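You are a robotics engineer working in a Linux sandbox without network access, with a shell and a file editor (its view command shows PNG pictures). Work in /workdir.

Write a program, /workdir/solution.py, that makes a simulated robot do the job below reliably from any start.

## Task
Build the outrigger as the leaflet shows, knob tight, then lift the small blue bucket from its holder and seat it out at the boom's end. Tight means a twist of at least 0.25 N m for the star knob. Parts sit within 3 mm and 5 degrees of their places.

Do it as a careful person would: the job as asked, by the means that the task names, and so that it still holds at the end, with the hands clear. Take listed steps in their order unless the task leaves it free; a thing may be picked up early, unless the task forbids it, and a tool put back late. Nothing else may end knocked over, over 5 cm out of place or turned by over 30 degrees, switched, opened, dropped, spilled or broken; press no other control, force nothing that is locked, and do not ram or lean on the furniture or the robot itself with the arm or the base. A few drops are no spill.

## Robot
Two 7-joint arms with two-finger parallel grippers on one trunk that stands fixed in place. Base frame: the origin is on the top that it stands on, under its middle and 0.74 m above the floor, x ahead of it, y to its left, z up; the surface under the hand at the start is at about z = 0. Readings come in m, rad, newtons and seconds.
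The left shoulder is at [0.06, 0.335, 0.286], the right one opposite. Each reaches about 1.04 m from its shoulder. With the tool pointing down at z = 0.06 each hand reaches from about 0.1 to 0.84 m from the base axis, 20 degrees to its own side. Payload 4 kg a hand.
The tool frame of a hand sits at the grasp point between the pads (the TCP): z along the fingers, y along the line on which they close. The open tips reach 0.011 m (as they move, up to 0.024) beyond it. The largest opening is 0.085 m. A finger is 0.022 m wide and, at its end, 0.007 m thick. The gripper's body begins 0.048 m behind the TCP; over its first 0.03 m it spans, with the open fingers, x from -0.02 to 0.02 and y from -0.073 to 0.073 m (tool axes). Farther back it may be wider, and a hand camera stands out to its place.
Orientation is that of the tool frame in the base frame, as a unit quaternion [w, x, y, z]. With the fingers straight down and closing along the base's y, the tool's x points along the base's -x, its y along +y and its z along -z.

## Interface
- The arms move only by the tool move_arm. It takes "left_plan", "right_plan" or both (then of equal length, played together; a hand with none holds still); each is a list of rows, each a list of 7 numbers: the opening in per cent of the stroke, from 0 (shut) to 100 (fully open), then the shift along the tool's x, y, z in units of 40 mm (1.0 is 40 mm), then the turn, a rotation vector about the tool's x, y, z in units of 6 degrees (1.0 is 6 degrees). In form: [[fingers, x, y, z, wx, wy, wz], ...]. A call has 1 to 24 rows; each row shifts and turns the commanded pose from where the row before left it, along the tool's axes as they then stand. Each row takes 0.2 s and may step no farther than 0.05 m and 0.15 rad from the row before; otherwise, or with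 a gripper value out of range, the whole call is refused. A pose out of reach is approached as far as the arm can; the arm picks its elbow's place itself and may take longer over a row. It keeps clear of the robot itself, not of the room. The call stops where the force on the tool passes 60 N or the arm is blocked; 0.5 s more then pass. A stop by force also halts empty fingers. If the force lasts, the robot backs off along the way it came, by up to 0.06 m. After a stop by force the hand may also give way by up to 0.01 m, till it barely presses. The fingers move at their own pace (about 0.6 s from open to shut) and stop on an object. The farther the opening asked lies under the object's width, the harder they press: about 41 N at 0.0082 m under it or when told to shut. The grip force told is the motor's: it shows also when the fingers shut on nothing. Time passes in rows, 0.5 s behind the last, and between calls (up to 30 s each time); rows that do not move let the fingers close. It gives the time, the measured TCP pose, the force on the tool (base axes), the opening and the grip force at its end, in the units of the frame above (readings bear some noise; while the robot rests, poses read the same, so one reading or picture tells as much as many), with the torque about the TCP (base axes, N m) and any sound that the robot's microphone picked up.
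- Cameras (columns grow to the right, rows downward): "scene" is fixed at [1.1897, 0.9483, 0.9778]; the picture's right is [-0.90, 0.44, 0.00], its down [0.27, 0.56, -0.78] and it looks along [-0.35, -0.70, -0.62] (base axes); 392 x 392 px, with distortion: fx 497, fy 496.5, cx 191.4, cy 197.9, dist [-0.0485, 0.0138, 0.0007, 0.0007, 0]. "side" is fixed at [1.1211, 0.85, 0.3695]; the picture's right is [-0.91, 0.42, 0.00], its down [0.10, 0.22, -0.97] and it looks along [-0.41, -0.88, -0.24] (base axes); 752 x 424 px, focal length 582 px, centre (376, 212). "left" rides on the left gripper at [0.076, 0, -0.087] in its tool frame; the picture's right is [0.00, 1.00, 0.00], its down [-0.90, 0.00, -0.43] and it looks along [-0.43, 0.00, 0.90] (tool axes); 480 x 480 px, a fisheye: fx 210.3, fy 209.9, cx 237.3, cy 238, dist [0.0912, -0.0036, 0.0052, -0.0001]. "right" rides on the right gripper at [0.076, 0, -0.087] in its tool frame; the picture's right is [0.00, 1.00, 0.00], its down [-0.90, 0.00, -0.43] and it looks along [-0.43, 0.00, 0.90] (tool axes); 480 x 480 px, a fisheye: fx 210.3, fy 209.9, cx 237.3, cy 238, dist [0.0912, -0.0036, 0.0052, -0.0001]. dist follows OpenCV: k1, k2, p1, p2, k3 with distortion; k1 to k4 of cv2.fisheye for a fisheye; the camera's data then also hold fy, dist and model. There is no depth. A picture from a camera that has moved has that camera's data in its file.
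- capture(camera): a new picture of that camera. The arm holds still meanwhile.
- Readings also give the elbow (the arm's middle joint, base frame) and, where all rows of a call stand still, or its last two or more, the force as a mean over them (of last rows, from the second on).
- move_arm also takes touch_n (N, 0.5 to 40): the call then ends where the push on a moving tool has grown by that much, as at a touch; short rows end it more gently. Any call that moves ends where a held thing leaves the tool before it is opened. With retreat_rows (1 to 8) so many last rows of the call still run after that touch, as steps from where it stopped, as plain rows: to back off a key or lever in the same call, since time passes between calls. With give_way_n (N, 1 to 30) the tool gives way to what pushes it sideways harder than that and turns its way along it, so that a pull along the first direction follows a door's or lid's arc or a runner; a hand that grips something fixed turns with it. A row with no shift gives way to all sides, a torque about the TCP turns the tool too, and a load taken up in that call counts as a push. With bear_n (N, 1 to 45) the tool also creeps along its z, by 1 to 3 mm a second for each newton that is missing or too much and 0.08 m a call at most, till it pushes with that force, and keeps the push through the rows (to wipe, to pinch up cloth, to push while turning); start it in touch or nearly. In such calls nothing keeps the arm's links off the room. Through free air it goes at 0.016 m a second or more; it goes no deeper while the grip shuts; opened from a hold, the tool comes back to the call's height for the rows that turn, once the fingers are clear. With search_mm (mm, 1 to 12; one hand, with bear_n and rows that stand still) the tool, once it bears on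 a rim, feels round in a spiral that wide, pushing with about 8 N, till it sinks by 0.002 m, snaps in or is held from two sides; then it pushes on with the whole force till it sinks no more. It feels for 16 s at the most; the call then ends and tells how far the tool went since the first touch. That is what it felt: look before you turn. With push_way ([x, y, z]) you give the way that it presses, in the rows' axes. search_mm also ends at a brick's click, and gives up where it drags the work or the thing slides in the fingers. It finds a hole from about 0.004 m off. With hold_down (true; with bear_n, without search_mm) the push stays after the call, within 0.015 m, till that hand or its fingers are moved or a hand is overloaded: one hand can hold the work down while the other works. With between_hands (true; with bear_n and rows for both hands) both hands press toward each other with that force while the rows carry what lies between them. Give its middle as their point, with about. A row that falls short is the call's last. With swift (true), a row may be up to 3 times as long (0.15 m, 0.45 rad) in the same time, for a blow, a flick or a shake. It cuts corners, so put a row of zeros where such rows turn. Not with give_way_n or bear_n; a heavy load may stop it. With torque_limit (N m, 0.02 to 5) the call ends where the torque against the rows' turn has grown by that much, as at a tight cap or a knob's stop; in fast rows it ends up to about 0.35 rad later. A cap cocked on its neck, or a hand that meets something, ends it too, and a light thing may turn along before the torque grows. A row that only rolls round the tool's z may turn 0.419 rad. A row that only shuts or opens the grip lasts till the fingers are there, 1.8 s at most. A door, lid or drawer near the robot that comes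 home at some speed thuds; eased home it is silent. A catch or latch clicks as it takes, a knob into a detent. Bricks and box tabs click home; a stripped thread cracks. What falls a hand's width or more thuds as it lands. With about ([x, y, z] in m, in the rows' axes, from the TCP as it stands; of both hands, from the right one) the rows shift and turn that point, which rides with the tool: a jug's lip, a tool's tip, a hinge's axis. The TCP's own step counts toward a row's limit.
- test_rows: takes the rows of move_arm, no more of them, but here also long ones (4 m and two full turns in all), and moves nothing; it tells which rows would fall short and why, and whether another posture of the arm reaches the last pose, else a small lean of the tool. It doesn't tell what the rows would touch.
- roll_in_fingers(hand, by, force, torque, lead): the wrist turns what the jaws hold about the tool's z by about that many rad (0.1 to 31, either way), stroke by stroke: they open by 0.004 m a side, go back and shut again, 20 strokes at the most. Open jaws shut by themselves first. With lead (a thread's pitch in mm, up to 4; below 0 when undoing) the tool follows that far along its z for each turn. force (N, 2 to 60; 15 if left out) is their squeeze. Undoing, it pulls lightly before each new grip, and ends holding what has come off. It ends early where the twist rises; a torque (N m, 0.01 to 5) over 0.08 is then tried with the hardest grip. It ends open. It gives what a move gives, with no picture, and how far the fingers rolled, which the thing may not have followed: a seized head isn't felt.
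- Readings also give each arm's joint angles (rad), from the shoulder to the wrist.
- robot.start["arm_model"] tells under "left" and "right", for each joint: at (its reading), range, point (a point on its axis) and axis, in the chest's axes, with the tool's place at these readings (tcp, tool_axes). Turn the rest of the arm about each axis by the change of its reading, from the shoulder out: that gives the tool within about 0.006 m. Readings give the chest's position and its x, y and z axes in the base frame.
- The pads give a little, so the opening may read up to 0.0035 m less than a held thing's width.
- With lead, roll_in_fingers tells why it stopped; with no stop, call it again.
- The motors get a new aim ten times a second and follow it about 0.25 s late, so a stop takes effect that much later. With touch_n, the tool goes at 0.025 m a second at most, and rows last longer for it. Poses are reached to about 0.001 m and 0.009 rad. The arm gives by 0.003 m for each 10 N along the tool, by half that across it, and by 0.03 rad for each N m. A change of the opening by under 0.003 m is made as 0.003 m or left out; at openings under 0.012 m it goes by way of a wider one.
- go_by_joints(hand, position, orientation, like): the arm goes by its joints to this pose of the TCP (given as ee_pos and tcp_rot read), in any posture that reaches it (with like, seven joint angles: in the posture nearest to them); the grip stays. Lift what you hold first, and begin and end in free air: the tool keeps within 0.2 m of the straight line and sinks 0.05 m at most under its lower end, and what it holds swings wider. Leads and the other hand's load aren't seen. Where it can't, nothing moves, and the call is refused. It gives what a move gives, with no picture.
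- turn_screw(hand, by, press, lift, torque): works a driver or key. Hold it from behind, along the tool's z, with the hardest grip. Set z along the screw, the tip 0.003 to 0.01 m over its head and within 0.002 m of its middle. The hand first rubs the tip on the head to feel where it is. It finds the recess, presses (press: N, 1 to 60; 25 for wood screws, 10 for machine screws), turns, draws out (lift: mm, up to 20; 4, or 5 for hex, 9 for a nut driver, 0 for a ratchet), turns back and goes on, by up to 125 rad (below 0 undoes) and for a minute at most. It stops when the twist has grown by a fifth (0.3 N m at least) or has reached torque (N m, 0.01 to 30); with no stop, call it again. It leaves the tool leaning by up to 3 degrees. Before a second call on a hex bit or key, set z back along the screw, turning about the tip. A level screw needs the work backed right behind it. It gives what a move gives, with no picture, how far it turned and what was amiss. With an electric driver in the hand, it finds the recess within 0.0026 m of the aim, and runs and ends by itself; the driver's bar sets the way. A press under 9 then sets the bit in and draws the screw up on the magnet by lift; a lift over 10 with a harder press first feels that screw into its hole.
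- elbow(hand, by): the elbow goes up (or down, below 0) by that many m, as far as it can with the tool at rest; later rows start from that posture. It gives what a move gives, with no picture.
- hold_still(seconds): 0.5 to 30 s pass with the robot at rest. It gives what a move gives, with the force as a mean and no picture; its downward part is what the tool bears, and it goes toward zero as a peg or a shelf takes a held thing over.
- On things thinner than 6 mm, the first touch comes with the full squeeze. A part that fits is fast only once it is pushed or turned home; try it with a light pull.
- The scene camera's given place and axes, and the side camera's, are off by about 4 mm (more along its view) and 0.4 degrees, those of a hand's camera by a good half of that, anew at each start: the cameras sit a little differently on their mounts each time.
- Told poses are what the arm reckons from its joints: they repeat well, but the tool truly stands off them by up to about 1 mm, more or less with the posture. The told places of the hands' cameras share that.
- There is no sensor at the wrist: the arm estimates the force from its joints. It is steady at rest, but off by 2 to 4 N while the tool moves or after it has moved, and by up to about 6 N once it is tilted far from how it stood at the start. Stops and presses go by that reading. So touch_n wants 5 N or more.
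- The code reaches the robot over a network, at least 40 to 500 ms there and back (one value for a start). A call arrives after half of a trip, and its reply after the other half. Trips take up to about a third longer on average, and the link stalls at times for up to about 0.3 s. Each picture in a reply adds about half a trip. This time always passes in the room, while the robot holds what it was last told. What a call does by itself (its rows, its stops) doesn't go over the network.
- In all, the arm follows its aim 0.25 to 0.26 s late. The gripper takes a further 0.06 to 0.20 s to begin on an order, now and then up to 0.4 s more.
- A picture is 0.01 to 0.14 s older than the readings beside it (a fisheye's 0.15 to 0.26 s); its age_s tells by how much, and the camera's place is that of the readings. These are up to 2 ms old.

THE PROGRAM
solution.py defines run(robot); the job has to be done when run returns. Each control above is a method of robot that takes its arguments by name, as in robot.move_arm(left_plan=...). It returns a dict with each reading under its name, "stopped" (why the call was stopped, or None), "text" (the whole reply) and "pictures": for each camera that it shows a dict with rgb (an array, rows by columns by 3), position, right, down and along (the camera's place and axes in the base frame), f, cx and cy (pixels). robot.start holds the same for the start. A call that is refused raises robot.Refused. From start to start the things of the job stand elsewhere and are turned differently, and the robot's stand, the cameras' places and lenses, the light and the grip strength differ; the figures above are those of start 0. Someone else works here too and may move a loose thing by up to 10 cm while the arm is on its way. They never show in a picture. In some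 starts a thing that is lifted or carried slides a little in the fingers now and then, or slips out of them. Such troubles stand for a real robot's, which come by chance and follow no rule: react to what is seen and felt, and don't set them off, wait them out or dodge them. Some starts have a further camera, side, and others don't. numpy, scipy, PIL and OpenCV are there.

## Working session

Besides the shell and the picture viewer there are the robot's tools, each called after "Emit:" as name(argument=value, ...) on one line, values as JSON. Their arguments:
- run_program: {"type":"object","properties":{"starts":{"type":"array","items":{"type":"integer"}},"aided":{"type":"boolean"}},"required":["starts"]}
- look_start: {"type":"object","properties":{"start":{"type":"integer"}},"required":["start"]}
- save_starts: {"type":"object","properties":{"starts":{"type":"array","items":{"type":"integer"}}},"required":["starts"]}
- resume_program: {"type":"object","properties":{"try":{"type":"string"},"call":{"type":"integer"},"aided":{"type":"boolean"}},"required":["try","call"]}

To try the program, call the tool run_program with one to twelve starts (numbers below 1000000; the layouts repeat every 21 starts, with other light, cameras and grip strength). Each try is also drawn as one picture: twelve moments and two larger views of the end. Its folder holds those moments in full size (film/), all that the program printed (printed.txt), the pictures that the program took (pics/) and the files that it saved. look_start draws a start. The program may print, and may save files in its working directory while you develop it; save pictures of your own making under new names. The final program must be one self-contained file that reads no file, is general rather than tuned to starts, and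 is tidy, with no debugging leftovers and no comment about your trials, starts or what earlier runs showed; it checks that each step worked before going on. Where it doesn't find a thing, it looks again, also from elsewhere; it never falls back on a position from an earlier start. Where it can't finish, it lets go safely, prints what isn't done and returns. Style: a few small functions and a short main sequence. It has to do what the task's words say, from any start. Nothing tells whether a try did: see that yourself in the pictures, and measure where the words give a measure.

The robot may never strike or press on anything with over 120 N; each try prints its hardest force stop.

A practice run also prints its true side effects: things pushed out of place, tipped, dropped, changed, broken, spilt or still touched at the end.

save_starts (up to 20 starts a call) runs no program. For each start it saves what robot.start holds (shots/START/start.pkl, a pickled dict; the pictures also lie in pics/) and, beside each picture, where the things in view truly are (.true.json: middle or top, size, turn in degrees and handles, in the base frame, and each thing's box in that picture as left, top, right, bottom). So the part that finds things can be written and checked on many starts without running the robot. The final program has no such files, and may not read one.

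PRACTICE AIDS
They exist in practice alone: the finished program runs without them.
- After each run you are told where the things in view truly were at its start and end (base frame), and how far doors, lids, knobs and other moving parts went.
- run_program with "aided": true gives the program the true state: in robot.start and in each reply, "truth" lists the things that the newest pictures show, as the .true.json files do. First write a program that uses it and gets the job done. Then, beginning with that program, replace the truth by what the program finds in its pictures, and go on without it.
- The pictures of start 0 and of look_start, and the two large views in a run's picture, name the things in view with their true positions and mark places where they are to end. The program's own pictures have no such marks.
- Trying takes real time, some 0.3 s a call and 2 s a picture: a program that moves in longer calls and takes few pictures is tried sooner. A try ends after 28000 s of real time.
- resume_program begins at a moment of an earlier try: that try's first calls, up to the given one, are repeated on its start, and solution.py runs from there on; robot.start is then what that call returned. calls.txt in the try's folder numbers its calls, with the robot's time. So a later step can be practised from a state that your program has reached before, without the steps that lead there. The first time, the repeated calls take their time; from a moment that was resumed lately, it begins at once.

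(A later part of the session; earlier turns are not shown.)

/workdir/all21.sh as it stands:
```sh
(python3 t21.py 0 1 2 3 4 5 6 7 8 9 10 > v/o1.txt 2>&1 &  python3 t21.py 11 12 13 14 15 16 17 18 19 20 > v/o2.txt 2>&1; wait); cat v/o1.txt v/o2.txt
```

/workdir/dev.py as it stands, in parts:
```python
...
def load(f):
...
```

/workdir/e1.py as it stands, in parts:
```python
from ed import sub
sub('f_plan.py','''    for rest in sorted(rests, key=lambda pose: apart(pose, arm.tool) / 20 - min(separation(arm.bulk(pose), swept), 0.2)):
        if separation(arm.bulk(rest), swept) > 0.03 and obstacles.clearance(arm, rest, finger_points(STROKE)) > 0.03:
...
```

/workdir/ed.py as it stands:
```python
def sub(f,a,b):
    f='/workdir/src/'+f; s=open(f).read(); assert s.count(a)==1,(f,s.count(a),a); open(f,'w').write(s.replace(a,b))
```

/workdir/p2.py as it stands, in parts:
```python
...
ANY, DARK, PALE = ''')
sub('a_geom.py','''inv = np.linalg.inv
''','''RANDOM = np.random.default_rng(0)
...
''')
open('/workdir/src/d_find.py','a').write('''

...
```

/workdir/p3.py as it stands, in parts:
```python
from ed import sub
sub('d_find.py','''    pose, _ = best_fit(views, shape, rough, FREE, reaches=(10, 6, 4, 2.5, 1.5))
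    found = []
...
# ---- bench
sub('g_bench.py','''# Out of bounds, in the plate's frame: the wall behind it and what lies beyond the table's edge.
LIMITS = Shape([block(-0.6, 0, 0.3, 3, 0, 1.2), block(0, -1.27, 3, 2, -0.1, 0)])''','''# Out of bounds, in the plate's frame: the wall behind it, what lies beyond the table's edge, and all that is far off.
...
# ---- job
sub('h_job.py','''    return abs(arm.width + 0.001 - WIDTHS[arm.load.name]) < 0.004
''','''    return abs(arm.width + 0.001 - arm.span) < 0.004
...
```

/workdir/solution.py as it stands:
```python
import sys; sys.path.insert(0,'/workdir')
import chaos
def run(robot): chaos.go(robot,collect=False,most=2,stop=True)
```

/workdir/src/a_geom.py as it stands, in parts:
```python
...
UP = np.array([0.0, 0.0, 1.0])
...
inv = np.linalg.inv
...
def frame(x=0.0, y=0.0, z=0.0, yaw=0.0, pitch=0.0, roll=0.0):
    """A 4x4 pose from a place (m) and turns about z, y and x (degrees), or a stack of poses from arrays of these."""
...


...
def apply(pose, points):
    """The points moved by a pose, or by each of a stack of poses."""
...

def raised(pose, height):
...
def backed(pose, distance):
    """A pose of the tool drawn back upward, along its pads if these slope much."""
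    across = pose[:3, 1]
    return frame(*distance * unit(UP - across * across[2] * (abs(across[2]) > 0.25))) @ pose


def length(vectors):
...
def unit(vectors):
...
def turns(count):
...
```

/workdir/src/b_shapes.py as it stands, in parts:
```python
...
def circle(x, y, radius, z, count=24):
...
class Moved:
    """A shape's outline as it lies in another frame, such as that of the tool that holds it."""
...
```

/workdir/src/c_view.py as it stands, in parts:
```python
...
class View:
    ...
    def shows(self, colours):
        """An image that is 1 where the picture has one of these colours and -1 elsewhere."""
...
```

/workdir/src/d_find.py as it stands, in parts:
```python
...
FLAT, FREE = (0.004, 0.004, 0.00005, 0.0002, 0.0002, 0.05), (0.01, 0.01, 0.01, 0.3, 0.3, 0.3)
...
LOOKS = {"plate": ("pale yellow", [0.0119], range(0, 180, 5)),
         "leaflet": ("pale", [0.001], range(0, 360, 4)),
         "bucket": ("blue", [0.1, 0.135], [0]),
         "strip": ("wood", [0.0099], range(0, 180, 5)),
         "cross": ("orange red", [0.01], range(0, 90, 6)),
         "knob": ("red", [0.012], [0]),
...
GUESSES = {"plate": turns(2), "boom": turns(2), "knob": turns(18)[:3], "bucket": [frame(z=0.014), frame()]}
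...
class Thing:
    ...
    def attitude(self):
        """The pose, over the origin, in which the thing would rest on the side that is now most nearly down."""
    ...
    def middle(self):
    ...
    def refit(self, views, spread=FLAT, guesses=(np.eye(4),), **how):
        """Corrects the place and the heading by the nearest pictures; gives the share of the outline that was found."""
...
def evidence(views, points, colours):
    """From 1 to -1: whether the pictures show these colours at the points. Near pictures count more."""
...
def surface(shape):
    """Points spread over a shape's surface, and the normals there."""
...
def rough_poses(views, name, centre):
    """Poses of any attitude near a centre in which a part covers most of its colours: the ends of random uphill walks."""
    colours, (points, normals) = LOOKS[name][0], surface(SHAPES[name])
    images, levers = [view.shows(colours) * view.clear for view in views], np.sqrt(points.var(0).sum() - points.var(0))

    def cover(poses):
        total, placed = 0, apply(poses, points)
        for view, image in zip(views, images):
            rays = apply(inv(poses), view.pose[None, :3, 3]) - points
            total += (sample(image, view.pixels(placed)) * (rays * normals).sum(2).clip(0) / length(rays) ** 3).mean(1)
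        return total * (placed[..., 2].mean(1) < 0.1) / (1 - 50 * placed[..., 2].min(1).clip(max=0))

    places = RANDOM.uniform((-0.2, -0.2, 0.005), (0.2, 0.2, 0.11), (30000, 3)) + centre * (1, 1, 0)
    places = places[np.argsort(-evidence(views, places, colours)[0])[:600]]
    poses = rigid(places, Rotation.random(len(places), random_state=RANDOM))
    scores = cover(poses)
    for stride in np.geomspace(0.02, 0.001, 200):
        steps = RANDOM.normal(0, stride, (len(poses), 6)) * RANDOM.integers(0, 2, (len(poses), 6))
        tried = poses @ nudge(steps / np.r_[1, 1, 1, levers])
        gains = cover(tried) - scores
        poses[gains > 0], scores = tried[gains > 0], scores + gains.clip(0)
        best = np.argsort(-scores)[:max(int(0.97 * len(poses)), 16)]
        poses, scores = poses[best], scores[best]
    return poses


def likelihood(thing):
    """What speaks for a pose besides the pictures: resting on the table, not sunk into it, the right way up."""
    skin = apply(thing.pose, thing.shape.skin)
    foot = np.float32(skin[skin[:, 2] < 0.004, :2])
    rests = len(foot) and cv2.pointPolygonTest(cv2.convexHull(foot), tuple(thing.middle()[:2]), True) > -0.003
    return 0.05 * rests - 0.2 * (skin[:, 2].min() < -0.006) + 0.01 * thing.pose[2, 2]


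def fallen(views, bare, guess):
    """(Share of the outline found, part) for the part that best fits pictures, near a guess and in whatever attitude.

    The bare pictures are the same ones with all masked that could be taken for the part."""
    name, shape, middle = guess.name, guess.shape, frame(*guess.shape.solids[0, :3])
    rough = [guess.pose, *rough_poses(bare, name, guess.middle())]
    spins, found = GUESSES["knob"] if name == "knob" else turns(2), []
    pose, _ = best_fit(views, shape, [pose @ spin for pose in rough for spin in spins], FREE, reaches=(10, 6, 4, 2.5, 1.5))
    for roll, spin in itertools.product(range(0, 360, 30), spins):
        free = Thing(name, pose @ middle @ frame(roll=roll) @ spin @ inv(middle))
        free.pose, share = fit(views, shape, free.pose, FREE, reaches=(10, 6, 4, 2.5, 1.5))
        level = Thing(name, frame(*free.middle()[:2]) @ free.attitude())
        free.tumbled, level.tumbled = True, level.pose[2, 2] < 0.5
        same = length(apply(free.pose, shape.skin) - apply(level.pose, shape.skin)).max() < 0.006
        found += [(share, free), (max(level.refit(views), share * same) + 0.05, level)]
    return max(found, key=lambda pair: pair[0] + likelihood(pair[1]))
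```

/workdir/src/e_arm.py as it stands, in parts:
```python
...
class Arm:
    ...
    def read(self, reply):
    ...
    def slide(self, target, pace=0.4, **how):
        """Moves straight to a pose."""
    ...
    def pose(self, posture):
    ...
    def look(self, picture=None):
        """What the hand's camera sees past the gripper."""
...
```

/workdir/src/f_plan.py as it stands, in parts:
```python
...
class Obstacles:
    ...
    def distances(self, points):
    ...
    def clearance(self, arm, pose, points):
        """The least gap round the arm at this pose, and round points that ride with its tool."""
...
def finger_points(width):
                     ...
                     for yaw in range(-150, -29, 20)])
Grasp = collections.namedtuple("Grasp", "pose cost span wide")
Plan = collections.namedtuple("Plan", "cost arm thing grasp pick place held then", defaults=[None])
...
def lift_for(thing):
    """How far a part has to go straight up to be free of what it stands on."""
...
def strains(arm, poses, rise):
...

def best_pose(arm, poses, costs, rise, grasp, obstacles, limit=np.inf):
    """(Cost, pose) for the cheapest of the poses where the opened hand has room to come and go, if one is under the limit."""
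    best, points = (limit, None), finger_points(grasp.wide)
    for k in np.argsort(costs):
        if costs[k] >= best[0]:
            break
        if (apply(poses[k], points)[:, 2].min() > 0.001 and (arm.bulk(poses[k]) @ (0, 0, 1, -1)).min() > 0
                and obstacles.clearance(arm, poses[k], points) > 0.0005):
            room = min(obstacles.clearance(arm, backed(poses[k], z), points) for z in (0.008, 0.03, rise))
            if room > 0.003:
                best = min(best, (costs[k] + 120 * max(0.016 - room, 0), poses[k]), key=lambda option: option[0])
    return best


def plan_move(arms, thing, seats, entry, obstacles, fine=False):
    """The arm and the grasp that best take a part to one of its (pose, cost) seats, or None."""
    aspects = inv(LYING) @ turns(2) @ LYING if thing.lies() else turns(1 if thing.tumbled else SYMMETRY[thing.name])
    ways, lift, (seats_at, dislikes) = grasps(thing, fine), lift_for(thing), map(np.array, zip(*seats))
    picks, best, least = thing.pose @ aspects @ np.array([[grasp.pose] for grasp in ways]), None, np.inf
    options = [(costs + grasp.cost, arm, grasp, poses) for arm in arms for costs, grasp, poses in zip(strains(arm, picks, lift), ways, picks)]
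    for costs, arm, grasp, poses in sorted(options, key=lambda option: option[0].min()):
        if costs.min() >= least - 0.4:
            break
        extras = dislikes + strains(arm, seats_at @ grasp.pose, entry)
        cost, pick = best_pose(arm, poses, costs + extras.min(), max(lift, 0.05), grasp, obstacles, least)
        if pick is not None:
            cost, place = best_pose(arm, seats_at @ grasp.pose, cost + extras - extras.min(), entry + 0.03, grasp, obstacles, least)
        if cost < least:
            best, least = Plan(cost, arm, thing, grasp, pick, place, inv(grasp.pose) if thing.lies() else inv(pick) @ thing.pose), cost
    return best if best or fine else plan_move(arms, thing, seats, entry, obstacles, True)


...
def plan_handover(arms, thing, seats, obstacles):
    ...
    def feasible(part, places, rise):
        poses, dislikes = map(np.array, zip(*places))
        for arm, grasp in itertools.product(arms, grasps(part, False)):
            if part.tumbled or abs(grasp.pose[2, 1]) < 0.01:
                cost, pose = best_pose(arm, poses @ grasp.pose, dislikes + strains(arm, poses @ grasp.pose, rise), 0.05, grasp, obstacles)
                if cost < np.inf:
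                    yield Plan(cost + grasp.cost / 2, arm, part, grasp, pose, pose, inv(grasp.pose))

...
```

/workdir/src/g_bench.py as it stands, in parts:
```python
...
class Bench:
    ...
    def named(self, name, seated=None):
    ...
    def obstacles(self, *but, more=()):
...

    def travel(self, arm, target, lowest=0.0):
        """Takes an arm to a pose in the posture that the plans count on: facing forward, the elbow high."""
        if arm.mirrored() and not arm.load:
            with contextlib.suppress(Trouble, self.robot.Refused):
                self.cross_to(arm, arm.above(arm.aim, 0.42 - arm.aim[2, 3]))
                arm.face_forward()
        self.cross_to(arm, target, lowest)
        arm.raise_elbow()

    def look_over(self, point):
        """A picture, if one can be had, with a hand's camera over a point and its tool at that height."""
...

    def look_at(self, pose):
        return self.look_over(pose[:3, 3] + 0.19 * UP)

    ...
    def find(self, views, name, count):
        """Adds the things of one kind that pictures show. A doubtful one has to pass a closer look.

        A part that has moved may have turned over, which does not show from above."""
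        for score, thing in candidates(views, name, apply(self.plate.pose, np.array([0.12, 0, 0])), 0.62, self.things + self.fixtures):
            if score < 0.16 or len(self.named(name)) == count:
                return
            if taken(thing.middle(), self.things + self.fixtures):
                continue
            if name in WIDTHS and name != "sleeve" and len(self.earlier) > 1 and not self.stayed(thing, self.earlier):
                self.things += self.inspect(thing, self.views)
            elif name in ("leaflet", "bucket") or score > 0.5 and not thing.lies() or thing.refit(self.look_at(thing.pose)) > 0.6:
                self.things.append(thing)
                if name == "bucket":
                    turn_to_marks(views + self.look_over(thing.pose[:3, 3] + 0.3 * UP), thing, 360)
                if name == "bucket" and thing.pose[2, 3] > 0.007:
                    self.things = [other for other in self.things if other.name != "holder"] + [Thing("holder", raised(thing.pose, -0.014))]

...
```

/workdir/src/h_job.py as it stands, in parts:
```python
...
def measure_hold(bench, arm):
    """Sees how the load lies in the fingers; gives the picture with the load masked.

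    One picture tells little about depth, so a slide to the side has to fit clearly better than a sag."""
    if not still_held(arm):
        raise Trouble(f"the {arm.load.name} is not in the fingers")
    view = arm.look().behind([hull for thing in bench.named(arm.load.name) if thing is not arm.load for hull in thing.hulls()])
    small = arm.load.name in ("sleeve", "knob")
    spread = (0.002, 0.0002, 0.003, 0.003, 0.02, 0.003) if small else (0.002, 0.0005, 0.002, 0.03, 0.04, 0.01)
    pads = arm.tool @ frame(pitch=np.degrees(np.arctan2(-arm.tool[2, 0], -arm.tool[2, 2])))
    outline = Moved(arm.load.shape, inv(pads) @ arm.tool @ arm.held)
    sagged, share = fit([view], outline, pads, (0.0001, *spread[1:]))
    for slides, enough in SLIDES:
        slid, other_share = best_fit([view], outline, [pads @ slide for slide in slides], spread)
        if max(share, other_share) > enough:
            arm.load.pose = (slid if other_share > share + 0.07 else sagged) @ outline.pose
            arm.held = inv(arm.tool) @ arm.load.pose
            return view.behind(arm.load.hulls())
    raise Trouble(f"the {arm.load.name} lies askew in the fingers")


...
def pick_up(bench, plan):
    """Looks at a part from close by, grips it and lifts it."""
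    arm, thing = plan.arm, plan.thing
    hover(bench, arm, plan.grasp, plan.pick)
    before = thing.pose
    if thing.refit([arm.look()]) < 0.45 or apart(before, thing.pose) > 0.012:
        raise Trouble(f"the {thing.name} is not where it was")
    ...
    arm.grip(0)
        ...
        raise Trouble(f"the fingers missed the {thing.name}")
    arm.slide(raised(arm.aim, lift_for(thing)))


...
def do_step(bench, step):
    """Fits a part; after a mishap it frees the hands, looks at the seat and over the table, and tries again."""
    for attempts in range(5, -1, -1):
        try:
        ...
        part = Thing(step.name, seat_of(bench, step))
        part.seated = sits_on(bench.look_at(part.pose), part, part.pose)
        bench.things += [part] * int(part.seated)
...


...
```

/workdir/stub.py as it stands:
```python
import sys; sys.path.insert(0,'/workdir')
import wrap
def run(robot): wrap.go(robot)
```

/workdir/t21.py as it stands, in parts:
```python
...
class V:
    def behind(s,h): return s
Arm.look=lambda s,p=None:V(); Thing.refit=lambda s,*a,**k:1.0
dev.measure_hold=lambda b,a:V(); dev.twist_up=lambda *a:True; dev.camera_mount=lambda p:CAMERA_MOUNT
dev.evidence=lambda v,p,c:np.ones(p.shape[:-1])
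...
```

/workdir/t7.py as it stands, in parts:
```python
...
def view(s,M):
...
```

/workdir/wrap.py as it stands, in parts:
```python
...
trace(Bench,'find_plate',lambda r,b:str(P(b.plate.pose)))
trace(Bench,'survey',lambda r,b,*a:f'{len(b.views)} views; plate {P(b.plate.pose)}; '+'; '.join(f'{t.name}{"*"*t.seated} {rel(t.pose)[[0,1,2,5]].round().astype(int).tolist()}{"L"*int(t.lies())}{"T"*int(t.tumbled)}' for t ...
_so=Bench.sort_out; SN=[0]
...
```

```bash
cd /workdir && cat > v/edit1.py <<'EOF'
from ed import sub
sub('a_geom.py','''    """A pose of the tool drawn back upward, along its pads if these slope much."""
    across = pose[:3, 1]
    return frame(*distance * unit(UP - across * across[2] * (abs(across[2]) > 0.25))) @ pose
''','''    """A pose of the tool drawn back upward, or along its fingers or pads if these lean much."""
    across, along = pose[:3, 1], pose[:3, 2]
    way = -along if along[2] > -0.68 else unit(UP - across * across[2] * (abs(across[2]) > 0.25))
    return frame(*distance * way) @ pose
''')
# planner
sub('f_plan.py','''def best_pose(arm, poses, costs, rise, grasp, obstacles, limit=np.inf):''','''def best_pose(arm, poses, costs, grasp, obstacles, limit=np.inf):''')
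sub('f_plan.py','''            room = min(obstacles.clearance(arm, backed(poses[k], z), points) for z in (0.008, 0.03, rise))
''','''            room = min(obstacles.clearance(arm, raised(backed(poses[k], back), rise), points) for back, rise in WAY_BACK)
''')
sub('f_plan.py','''Grasp = collections.namedtuple(''','''# The way of an opened hand from a part: how far it has drawn back, and how far it has then risen.
WAY_BACK = [(0.008, 0), (0.03, 0), (0.05, 0), (0.05, 0.04)]
Grasp = collections.namedtuple(''')
sub('f_plan.py','''costs + extras.min(), max(lift, 0.05), grasp''','''costs + extras.min(), grasp''')
sub('f_plan.py','''cost + extras - extras.min(), entry + 0.03, grasp''','''cost + extras - extras.min(), grasp''')
sub('f_plan.py','''strains(arm, poses @ grasp.pose, rise), 0.05, grasp''','''strains(arm, poses @ grasp.pose, rise), grasp''')
sub('f_plan.py','''np.array([[grasp.pose] for grasp in ways]), None''','''np.reshape([grasp.pose for grasp in ways], (-1, 1, 4, 4)), None''')
# finder
sub('d_find.py','''    images, levers = [view.shows(colours) * view.clear for view in views], np.sqrt(points.var(0).sum() - points.var(0))
''','''    images, levers = [view.shows(colours) * view.clear for view in views], np.sqrt(points.var(0).sum() - points.var(0))
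    ceiling = 0.2 if name == "bucket" else 0.1
''')
sub('d_find.py','''(placed[..., 2].mean(1) < 0.1)''','''(placed[..., 2].mean(1) < ceiling)''')
sub('d_find.py','''(0.2, 0.2, 0.11), (30000, 3))''','''(0.2, 0.2, ceiling), (30000, 3))''')
sub('d_find.py','''def likelihood(thing):
    """What speaks for a pose besides the pictures: resting on the table, not sunk into it, the right way up."""
    skin = apply(thing.pose, thing.shape.skin)
''','''def likelihood(views, thing):
    """What speaks for a pose besides its outline: its colours, resting on the table, not sunk into it, the right way up."""
    skin, colours = apply(thing.pose, thing.shape.skin), evidence(views, apply(thing.pose, surface(thing.shape)[0]), LOOKS[thing.name][0])
''')
sub('d_find.py','''    return 0.05 * rests - 0.2''','''    return 0.2 * colours.mean() + 0.05 * rests - 0.2''')
sub('d_find.py','''pair[0] + likelihood(pair[1]))''','''pair[0] + likelihood(views, pair[1]))''')
sub('d_find.py','''        free.tumbled, level.tumbled = True, level.pose[2, 2] < 0.5
''','''        free.tumbled, level.tumbled = free.pose[2, 2] < 0.999, level.pose[2, 2] < 0.5
''')
# bench
sub('g_bench.py','''    def look_at(self, pose):
''','''    def look_past(self, arm, part):
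        """What a hand's camera sees of a part, past others of its kind and past the work that overhangs it."""
        hulls = [hull for thing in self.things if thing is not part for hull in thing.hulls()
                 if thing.name == part.name or thing.seated and hull[:, 2].min() > part.middle()[2]]
        return arm.look().behind(hulls)

    def look_at(self, pose):
''')
sub('g_bench.py','''    def travel(self, arm, target, lowest=0.0):
''','''    def way_out(self, arm):
        """The level shift that best takes a load out from under the work, so that it can rise; as a rule none."""
        points = apply(raised(arm.tool, 0.006), np.vstack([finger_points(arm.width)[::3], apply(arm.held, surface(arm.load.shape)[0])]))
        things, work = self.obstacles(arm.load), Obstacles([thing for thing in self.things if thing.seated])

        def rubbing(shift):
            level = np.mean([np.sum(things.distances(points + share * shift) < 0.003) for share in np.linspace(0.1, 1, 10)])
            upward = sum(np.sum(work.distances(points + shift + z * UP) < 0.005) for z in np.arange(0, 0.12, 0.01))
            return (1 + level) * length(shift) + upward / 100

        shifts = np.vstack([0 * UP] + [circle(0, 0, radius, 0, 12) for radius in (0.015, 0.03, 0.05, 0.08, 0.12)])
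        return min(shifts, key=rubbing) if rubbing(0 * UP) else 0 * UP

    def travel(self, arm, target, lowest=0.0):
''')
# job
sub('h_job.py','''    view = arm.look().behind([hull for thing in bench.named(arm.load.name) if thing is not arm.load for hull in thing.hulls()])
    small = arm.load.name in ("sleeve", "knob")
''','''    view, small = bench.look_past(arm, arm.load), arm.load.name in ("sleeve", "knob")
''')
sub('h_job.py','''    outline = Moved(arm.load.shape, inv(pads) @ arm.tool @ arm.held)
    sagged, share = fit([view], outline, pads, (0.0001, *spread[1:]))
''','''    local, spins = inv(pads) @ arm.tool @ arm.held, turns(36)[:6] if arm.load.name == "knob" else turns(1)
    outline = max((Moved(arm.load.shape, local @ spin) for spin in spins), key=lambda outline: fit([view], outline, pads, spread)[1])
    sagged, share = fit([view], outline, pads, (0.0001, *spread[1:]))
''')
sub('h_job.py','''else sagged) @ outline.pose
''','''else sagged) @ local
''')
sub('h_job.py','''    if thing.refit([arm.look()]) < 0.45 or''','''    if thing.refit([bench.look_past(arm, thing)]) < 0.45 or''')
sub('h_job.py','''    arm.slide(raised(arm.aim, lift_for(thing)))
''','''    lift, shift = lift_for(thing), bench.way_out(arm)
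    if shift.any():
        arm.slide(raised(arm.aim, 0.006))
        arm.slide(frame(*shift) @ arm.aim, touch_n=10)
    arm.slide(raised(arm.aim, lift))
''')
sub('h_job.py','''for attempts in range(5, -1, -1):''','''for attempts in range(9, -1, -1):''')
EOF
python3 v/edit1.py && sed -i 's/{"\*"\*t.seated}/{"*"*int(t.seated)}/' wrap.py && sed -i 's/^dev.measure_hold=lambda b,a:V(); /Bench.look_past=lambda b,a,t:V(); dev.measure_hold=lambda b,a:V(); /' t21.py && (python3 t50.py 0 'runs/032_start2[34]*/fallen*.pkl' 'runs/032_start217/fallen[3-6]*.pkl' > v/a0.txt & python3 t50.py 1 'runs/032_start2[34]*/fallen*.pkl' 'runs/032_start217/fallen[3-6]*.pkl' > v/a1.txt; wait); sort v/a0.txt v/a1.txt
```

```text
032_start217/fallen39 sleeve from 183 share 0.36 ev -0.85 -0.10 err 105 z 29 tilt 180 T true 0 5s
032_start217/fallen40 sleeve from 306 share 0.44 ev -0.79 0.00 err 397 z 29 tilt 0 up true 90 5s
032_start217/fallen50 sleeve from 33 share 0.56 ev -0.29 -0.28 err 41 z 8 tilt 90 T true 90 5s
032_start217/fallen51 sleeve from 0 share 0.66 ev 0.16 0.16 err 0 z 8 tilt 90 T true 90 5s
032_start217/fallen52 sleeve from 17 share 0.56 ev -0.31 -0.29 err 1 z 8 tilt 90 T true 90 5s
032_start217/fallen53 sleeve from 1 share 0.52 ev -0.12 -0.12 err 0 z 8 tilt 90 T true 90 5s
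032_start217/fallen58 sleeve from 183 share 0.52 ev -0.75 -0.04 err 93 z 62 tilt 17 T true 0 5s
032_start217/fallen59 sleeve from 287 share 0.58 ev 0.08 0.12 err 25 z 24 tilt 57 T true 90 5s
032_start217/fallen60 sleeve from 24 share 0.50 ev -0.51 0.00 err 228 z 49 tilt 89 T true 90 5s
032_start217/fallen61 sleeve from 0 share 0.66 ev 0.19 0.04 err 0 z 8 tilt 90 T true 90 5s
032_start233/fallen14 boom from 0 share 1.05 ev 0.79 0.78 err 1 z 6 tilt 0 up true 0 8s
032_start233/fallen15 boom from 0 share 1.05 ev 0.79 0.79 err 1 z 6 tilt 0 up true 0 8s
032_start233/fallen58 bucket from 0 share 0.99 ev 0.66 0.64 err 3 z 42 tilt 0 up true 0 4s
032_start233/fallen59 bucket from 1 share 0.94 ev -0.16 -0.12 err 129 z 254 tilt 179 T true 0 5s
032_start233/fallen63 bucket from 1 share 1.04 ev 0.76 0.76 err 0 z 25 tilt 0 up true 0 5s
032_start233/fallen67 bucket from 11 share 0.15 ev 0.54 0.54 err 93 z 25 tilt 0 up true 55 5s
032_start233/fallen68 bucket from 46 share 0.09 ev 0.54 0.54 err 119 z 111 tilt 180 T true 34 5s
032_start238/fallen55 bucket from 3 share 0.92 ev 0.58 0.56 err 3 z 38 tilt 1 up true 0 5s
032_start238/fallen56 bucket from 2 share 0.98 ev 0.00 0.08 err 128 z 253 tilt 180 T true 0 5s
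032_start246/fallen43 bucket from 1 share 0.89 ev 0.48 0.47 err 1 z 38 tilt 0 up true 0 5s
032_start246/fallen44 bucket from 1 share 0.96 ev 0.74 0.73 err 2 z 38 tilt 1 up true 0 5s
```

```bash
cd /workdir && cat > v/edit2.py <<'EOF'
from ed import sub
s=open('src/d_find.py').read()
i=s.index('    name, shape, middle = guess.name, guess.shape')
s=s[:i]+'''    def fitted(pose):
        pose, share = fit(views, shape, pose, FREE, reaches=(10, 6, 4, 2.5, 1.5))
        return share, Thing(name, pose)

    def best(found):
        return max(found, key=lambda pair: pair[0] + likelihood(views, pair[1]))

    name, shape, middle = guess.name, guess.shape, frame(*guess.shape.solids[0, :3])
    spins, found = GUESSES["knob"] if name == "knob" else turns(2), []
    _, first = best(fitted(pose @ spin) for pose in [guess.pose, *rough_poses(bare, name, guess.middle())] for spin in spins)
    for roll, spin in itertools.product(range(0, 360, 30), spins):
        share, free = fitted(first.pose @ middle @ frame(roll=roll) @ spin @ inv(middle))
        level = Thing(name, frame(*free.middle()[:2]) @ free.attitude())
        free.tumbled, level.tumbled = free.pose[2, 2] < 0.999, level.pose[2, 2] < 0.5
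        same = length(apply(free.pose, shape.skin) - apply(level.pose, shape.skin)).max() < 0.006
        found += [(share, free), (max(level.refit(views), share * same) + 0.05, level)]
    return best(found)
'''
open('src/d_find.py','w').write(s)
EOF
python3 v/edit2.py; ls runs/*/fallen*.pkl | wc -l; (python3 t50.py 0 'runs/03[012]*/fallen*.pkl' > v/a0.txt & python3 t50.py 1 'runs/03[012]*/fallen*.pkl' > v/a1.txt; wait); sort v/a0.txt v/a1.txt > v/a_new.txt; wc -l v/a_new.txt; awk '{for(i=1;i<=NF;i++) if($i=="err") e=$(i+1); if (e>4) print}' v/a_new.txt
```

```text
160
160 v/a_new.txt
032_start170/fallen44 knob from 2182 share 0.26 ev -0.98 -0.39 err 2455 z 20 tilt 90 T true 90 6s
032_start170/fallen46 knob from 2182 share 0.36 ev -0.97 0.00 err 2465 z 20 tilt 90 T true 90 5s
032_start170/fallen47 knob from 2381 share 0.43 ev -0.98 0.00 err 2667 z 51 tilt 52 T true 90 5s
032_start181/fallen18 knob from 1462 share 0.22 ev -0.98 0.00 err 1463 z 14 tilt 43 T true 90 6s
032_start181/fallen19 knob from 1462 share 0.95 ev -0.29 0.00 err 1491 z 86 tilt 145 T true 90 4s
032_start181/fallen20 knob from 1270 share 0.34 ev -0.99 0.00 err 1395 z 63 tilt 97 T true 90 5s
032_start217/fallen119 sleeve from 41 share 0.63 ev -0.05 -0.04 err 41 z 8 tilt 90 T true 90 3s
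032_start217/fallen39 sleeve from 183 share 0.39 ev -0.80 -0.31 err 111 z 32 tilt 16 T true 0 3s
032_start217/fallen40 sleeve from 306 share 0.55 ev -0.10 -0.02 err 464 z 71 tilt 161 T true 90 3s
032_start217/fallen58 sleeve from 183 share 0.40 ev -0.51 0.00 err 86 z 29 tilt 0 up true 0 3s
032_start217/fallen59 sleeve from 287 share 0.58 ev 0.07 0.10 err 21 z 21 tilt 47 T true 90 3s
032_start217/fallen60 sleeve from 24 share 0.52 ev -0.51 0.00 err 231 z 8 tilt 90 T true 90 3s
032_start233/fallen67 bucket from 11 share 0.25 ev 0.16 0.17 err 71 z 195 tilt 61 T true 55 4s
032_start233/fallen68 bucket from 46 share 0.13 ev 0.51 0.51 err 120 z 25 tilt 0 up true 34 3s
```

```bash
cd /workdir && python3 - <<'EOF'
import cv2,numpy as np
a=cv2.imread('runs/032_start233/fit67_fallen_bucket.jpg'); b=cv2.imread('runs/032_start233/fit68_fallen_bucket.jpg')
cv2.imwrite('v/a.png',np.vstack([a,b]))
EOF
grep -n "DROP 2" -A14 runs/032_start233/log.txt | cut -c1-190; git -C /workdir status 2>/dev/null | head -1; diff -rq src old/src_032
```

```text
356:DROP 2 bucket at row 13/18 from [237.   32.1 157.8   0.2  -0.2  11.6]
357-fit_part TROUBLE dropped on purpose
358-  #335 t1009 move_arm {'left_plan': 4} p[315.2  13.4 289.4] F[-0.2  0.4  0.9] w42.8  
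359-  #336 t1011 move_arm {'left_plan': 7} p[315.   13.7 313.8] F[ 0.3  0.6 -0.4] w42.8  
360-  #337 t1013 move_arm {'left_plan': 8} p[314.9  13.3 344.3] F[ 0.1  1.2 -0.2] w42.8  
361-  #338 t1017 move_arm {'left_plan': 15} p[420.3 329.8 339.4] F[ 0.5 -0.6  0.9] w42.8  
362-  #339 t1021 move_arm {'right_plan': 18} p[405.  -72.2 259.3] F[ 0.2 -0.3 -0.1] w42.4  
363-refit[66] bucket share 0.15 moved [ 1.5  1.6  0.  -0.  -0.  -0. ] at [202.8  -2.3  70.    0.    0.  179.4] ERR [-12.2  -7.3 -20.1]
364-  #341 t1026 move_arm {'right_plan': 21} p[ 657.4 -195.2  319.6] F[-0.9  1.  -1.4] w42.4  
365-  #343 t1030 move_arm {'right_plan': 12} p[499.2 -21.2 319.9] F[ 0.3  0.6 -1.5] w42.4  
366-  #345 t1034 move_arm {'left_plan': 17} p[379.8 246.1 319.4] F[0.6 2.  1.3] w42.8  
367-  #347 t1040 move_arm {'left_plan': 21} p[193.8 769.6 354. ] F[-0.4  0.6  0.7] w42.8  
368-  #348 t1046 move_arm {'left_plan': 20} p[-329.2  716.1  382.1] F[-0.5  1.5  1.1] w42.8  
369-  #349 t1050 move_arm {'right_plan': 19} p[160.7 191.  320.2] F[ 0.2  0.5 -1.2] w42.4  
370-  #351 t1055 move_arm {'right_plan': 20} p[ 344.7 -159.6  319.1] F[-1.7  0.9 -0.9] w42.4  
Files src/a_geom.py and old/src_032/a_geom.py differ
Files src/d_find.py and old/src_032/d_find.py differ
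Files src/f_plan.py and old/src_032/f_plan.py differ
Files src/g_bench.py and old/src_032/g_bench.py differ
Files src/h_job.py and old/src_032/h_job.py differ
```

View /workdir/v/a.png

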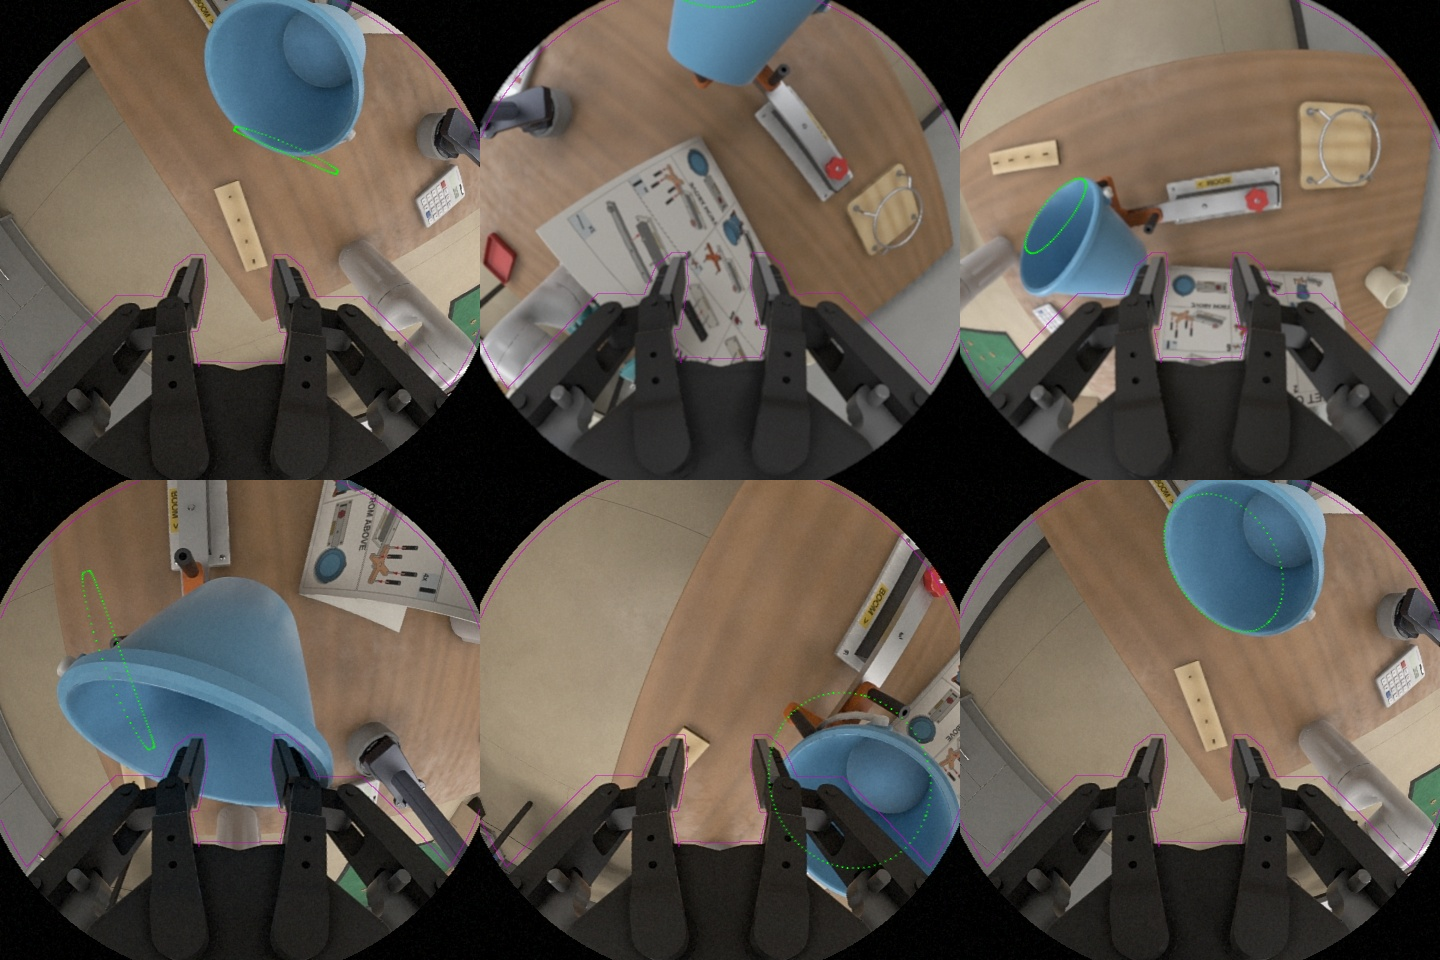

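```bash
cd /workdir && cat > v/edit3.py <<'EOF'
from ed import sub
sub('g_bench.py','''    def look_at(self, pose):
        return self.look_over(pose[:3, 3] + 0.19 * UP)
''','''    def look_at(self, thing):
        return self.look_over(np.array([*thing.middle()[:2], np.vstack(thing.hulls())[:, 2].max() + 0.165]))
''')
sub('g_bench.py','thing.refit(self.look_at(thing.pose)) > 0.6','thing.refit(self.look_at(thing)) > 0.6')
sub('g_bench.py','views + self.look_over(thing.pose[:3, 3] + 0.3 * UP), thing, 360)','views + self.look_at(thing), thing, 360)')
sub('h_job.py','bench.look_at(part.pose), part','bench.look_at(part), part')
EOF
python3 v/edit3.py; time bash all21.sh | cut -c1-260
```

```text
0 rise:r c0.8 | boom:r c1.8 t15 | settle:r c0.4 t0 r0 | knob:r c0.3 t10 | cros:l c0.0 | slee:l c0.0 | slee:l c0.3 t10 | slee:l c1.1 t20 | slee:r c1.4 t30 | buck:r c0.4 (3s, 1357 rows)
1 slee>TABLE:r c0.1 | rise:r c0.1 | boom:l c0.2 | settle:l c0.0 t0 r0 | knob:r c0.7 t20 | cros:r c0.0 | slee:l c0.0 | slee:l c0.0 | slee:l c0.0 | slee:r c1.8 t30 | buck:r c0.3 (6s, 1889 rows)
2 rise:l c0.0 | slee>TABLE:l c0.0 | boom:l c0.2 | settle:l c0.0 t0 r0 | knob:l c3.5 t50 | cros:r c0.0 | slee:r c0.0 | slee:l c0.0 | slee:l c0.0 | slee:l c0.7 t15 | buck:r c0.3 (5s, 1713 rows)
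3 rise:r c0.1 | boom>TABLE:r c6.3 t12 r7 | boom:r c0.5 | settle:r c0.4 t0 r0 | knob:r c0.6 t10 | slee>TABLE:l c0.0 | cros:l c0.0 | slee:l c0.0 | slee:l c0.0 | slee:l c0.3 t10 | slee:r c0.3 t10 | buck:r c0.4 (6s, 1664 rows)
4 rise:r c0.1 | boom:r c1.0 t15 | settle:l c0.0 t0 r0 | knob:r c0.0 | cros:r c0.0 | slee:r c0.0 | slee:l c0.0 | slee:l c0.0 | slee:l c0.0 | buck:r c0.2 (5s, 1737 rows)
5 rise:l c0.1 | boom:r c0.7 | settle:l c0.1 t0 r0 | knob:r c0.5 t15 | cros:l c0.0 | slee:r c0.0 | slee:r c0.0 | slee:r c0.0 | slee:l c1.5 t30 | buck:l c1.3 t17 (5s, 1578 rows)
6 rise:r c0.4 t10 | boom>TABLE:r c4.9 r9 | boom:r c1.1 t10 | settle:r c0.4 t0 r0 | knob:r c0.7 t20 | slee>TABLE:l c0.0 | cros:l c0.0 | slee:l c0.0 | slee:r c0.0 | slee:l c0.3 t10 | slee>TABLE:r c1.6 | slee:r c3.0 t25 | buck:r c0.4 (9s, 1862 rows)
7 rise:r c0.1 | slee>TABLE:l c0.0 | boom>TABLE:r c4.2 t17 r7 | boom:r c2.0 r3 | settle:r c0.4 t0 r0 | knob:r c0.8 | slee>TABLE:r c0.0 | cros:l c0.0 | slee:l c0.0 | slee:r c0.0 | slee:r c0.3 t10 | slee:r c2.6 t10 | buck:r c0.4 (7s, 1756 rows)
8 slee>TABLE:r c0.1 | rise:r c0.1 | boom:r c0.4 | settle:r c0.2 t0 r0 | knob:r c0.0 | cros:r c0.0 | slee:r c0.0 | slee:r c0.0 | slee:r c0.4 t10 | slee:r c0.8 t20 | buck:r c0.4 (4s, 1498 rows)
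9 slee>TABLE:r c0.0 | rise:l c0.0 | slee>TABLE:r c0.0 | boom:l c0.2 | settle:l c0.0 t0 r0 | knob:r c0.3 t10 | cros:r c0.0 | slee:l c0.0 | slee:l c0.0 | slee:r c0.0 | slee:l c0.0 | buck:r c0.2 (7s, 1976 rows)
10 rise:l c1.1 | boom:r c1.2 t15 | settle:l c0.6 t0 r0 | knob:l c1.2 t20 | slee>TABLE:r c0.7 | cros:r c0.2 | slee:r c0.0 | slee:r c0.0 | slee:r c0.1 | slee:l c0.3 t10 | buck:r c2.8 (6s, 1715 rows)
11 rise:l c0.0 | slee>TABLE:l c0.0 | boom:l c0.2 | settle:l c0.0 t0 r0 | knob:r c1.3 t20 | cros:r c0.0 | slee:r c0.0 | slee:r c0.0 | slee:r c0.0 | slee:r c0.3 t10 | buck:r c0.2 (4s, 1647 rows)
12 rise:l c0.0 | cros>TABLE:r c0.0 | boom:r c0.5 | settle:l c0.0 t0 r0 | knob:r c0.3 t10 | cros:r c0.0 | slee:r c0.0 | slee:r c0.0 | slee:l c0.0 | slee:r c1.0 t20 | buck:r c0.2 (6s, 1922 rows)
13 rise:r c0.8 | boom>TABLE:r c6.1 t17 r9 | boom:r c1.4 t15 | settle:r c0.4 t0 r0 | knob:r c0.0 | slee>TABLE:r c0.0 | cros:l c0.0 | slee:r c0.0 | slee:r c0.3 t10 | slee:l c0.0 | slee:r c0.6 t10 | buck:r c0.1 (6s, 1704 rows)
14 rise:l c0.0 | boom:l c1.5 t10 | settle:l c0.0 t0 r0 | knob:r c0.7 t20 | cros:r c0.0 | slee:l c0.0 | slee:l c0.0 | slee:r c0.3 | slee:r c0.3 t10 | buck:r c0.2 (5s, 1609 rows)
15 rise:l c0.2 | boom:r c0.8 | settle:l c0.8 t0 r0 | knob:l c0.0 | cros:r c0.9 t20 | slee:r c0.0 | slee:r c0.0 | slee:r c0.0 | slee:r c0.0 | buck:l c0.3 (5s, 1533 rows)
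16 slee>TABLE:l c0.0 | rise:l c0.0 | cros>TABLE:r c0.0 | slee>TABLE:r c0.0 | boom:l c0.2 | settle:l c0.0 t0 r0 | knob:l c0.7 t20 | cros:r c0.0 | slee:l c0.0 | slee:l c0.0 | slee:l c0.0 | slee:l c0.0 | buck:r c0.3 (6s, 1941 rows)
17 rise:r c0.1 | cros>TABLE:l c0.0 | boom>TABLE:r c4.4 t17 r9 | boom:r c0.5 | settle:r c0.4 t0 r0 | knob:r c0.3 t10 | cros:l c0.0 | slee:r c0.3 t10 | slee:l c0.3 t10 | slee:l c0.0 | slee:l c1.3 t30 | buck:r c0.4 (7s, 1770 rows)
18 slee>TABLE:r c0.1 | rise:r c0.2 | slee>TABLE:r c0.3 | boom>TABLE:r c7.1 t17 r9 | boom:r c3.7 t15 r3 | settle:r c0.4 t0 r0 | knob:r c0.3 t10 | cros:l c0.0 | slee:r c0.0 | slee:l c0.3 t10 | slee:r c0.4 | slee:r c0.7 t20 | buck:r c0.4 (6s, 1767 rows)
19 rise:l c0.0 | boom:l c0.2 | settle:l c0.0 t0 r0 | knob:r c0.3 t10 | cros:r c0.0 | slee:r c0.3 t10 | slee:l c0.5 t15 | slee:r c1.0 | slee:r c2.0 t30 | buck:r c0.3 (8s, 1639 rows)
20 rise:r c0.1 | boom>TABLE:r c6.1 t14 r13 | boom:l c0.8 t10 | settle:r c0.4 t0 r0 | knob:r c0.3 t10 | slee>TABLE:l c0.0 | cros:l c0.0 | slee:l c0.3 t10 | slee:l c0.3 t10 | slee:l c0.0 | slee:l c0.6 | buck:r c0.4 (8s, 1661 rows)
real	1m4.911s
user	2m4.268s
sys	0m0.307s
```

```bash
cd /workdir && cp stub.py solution.py && cp -r src old/src_033
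```

```text
(no output)
```

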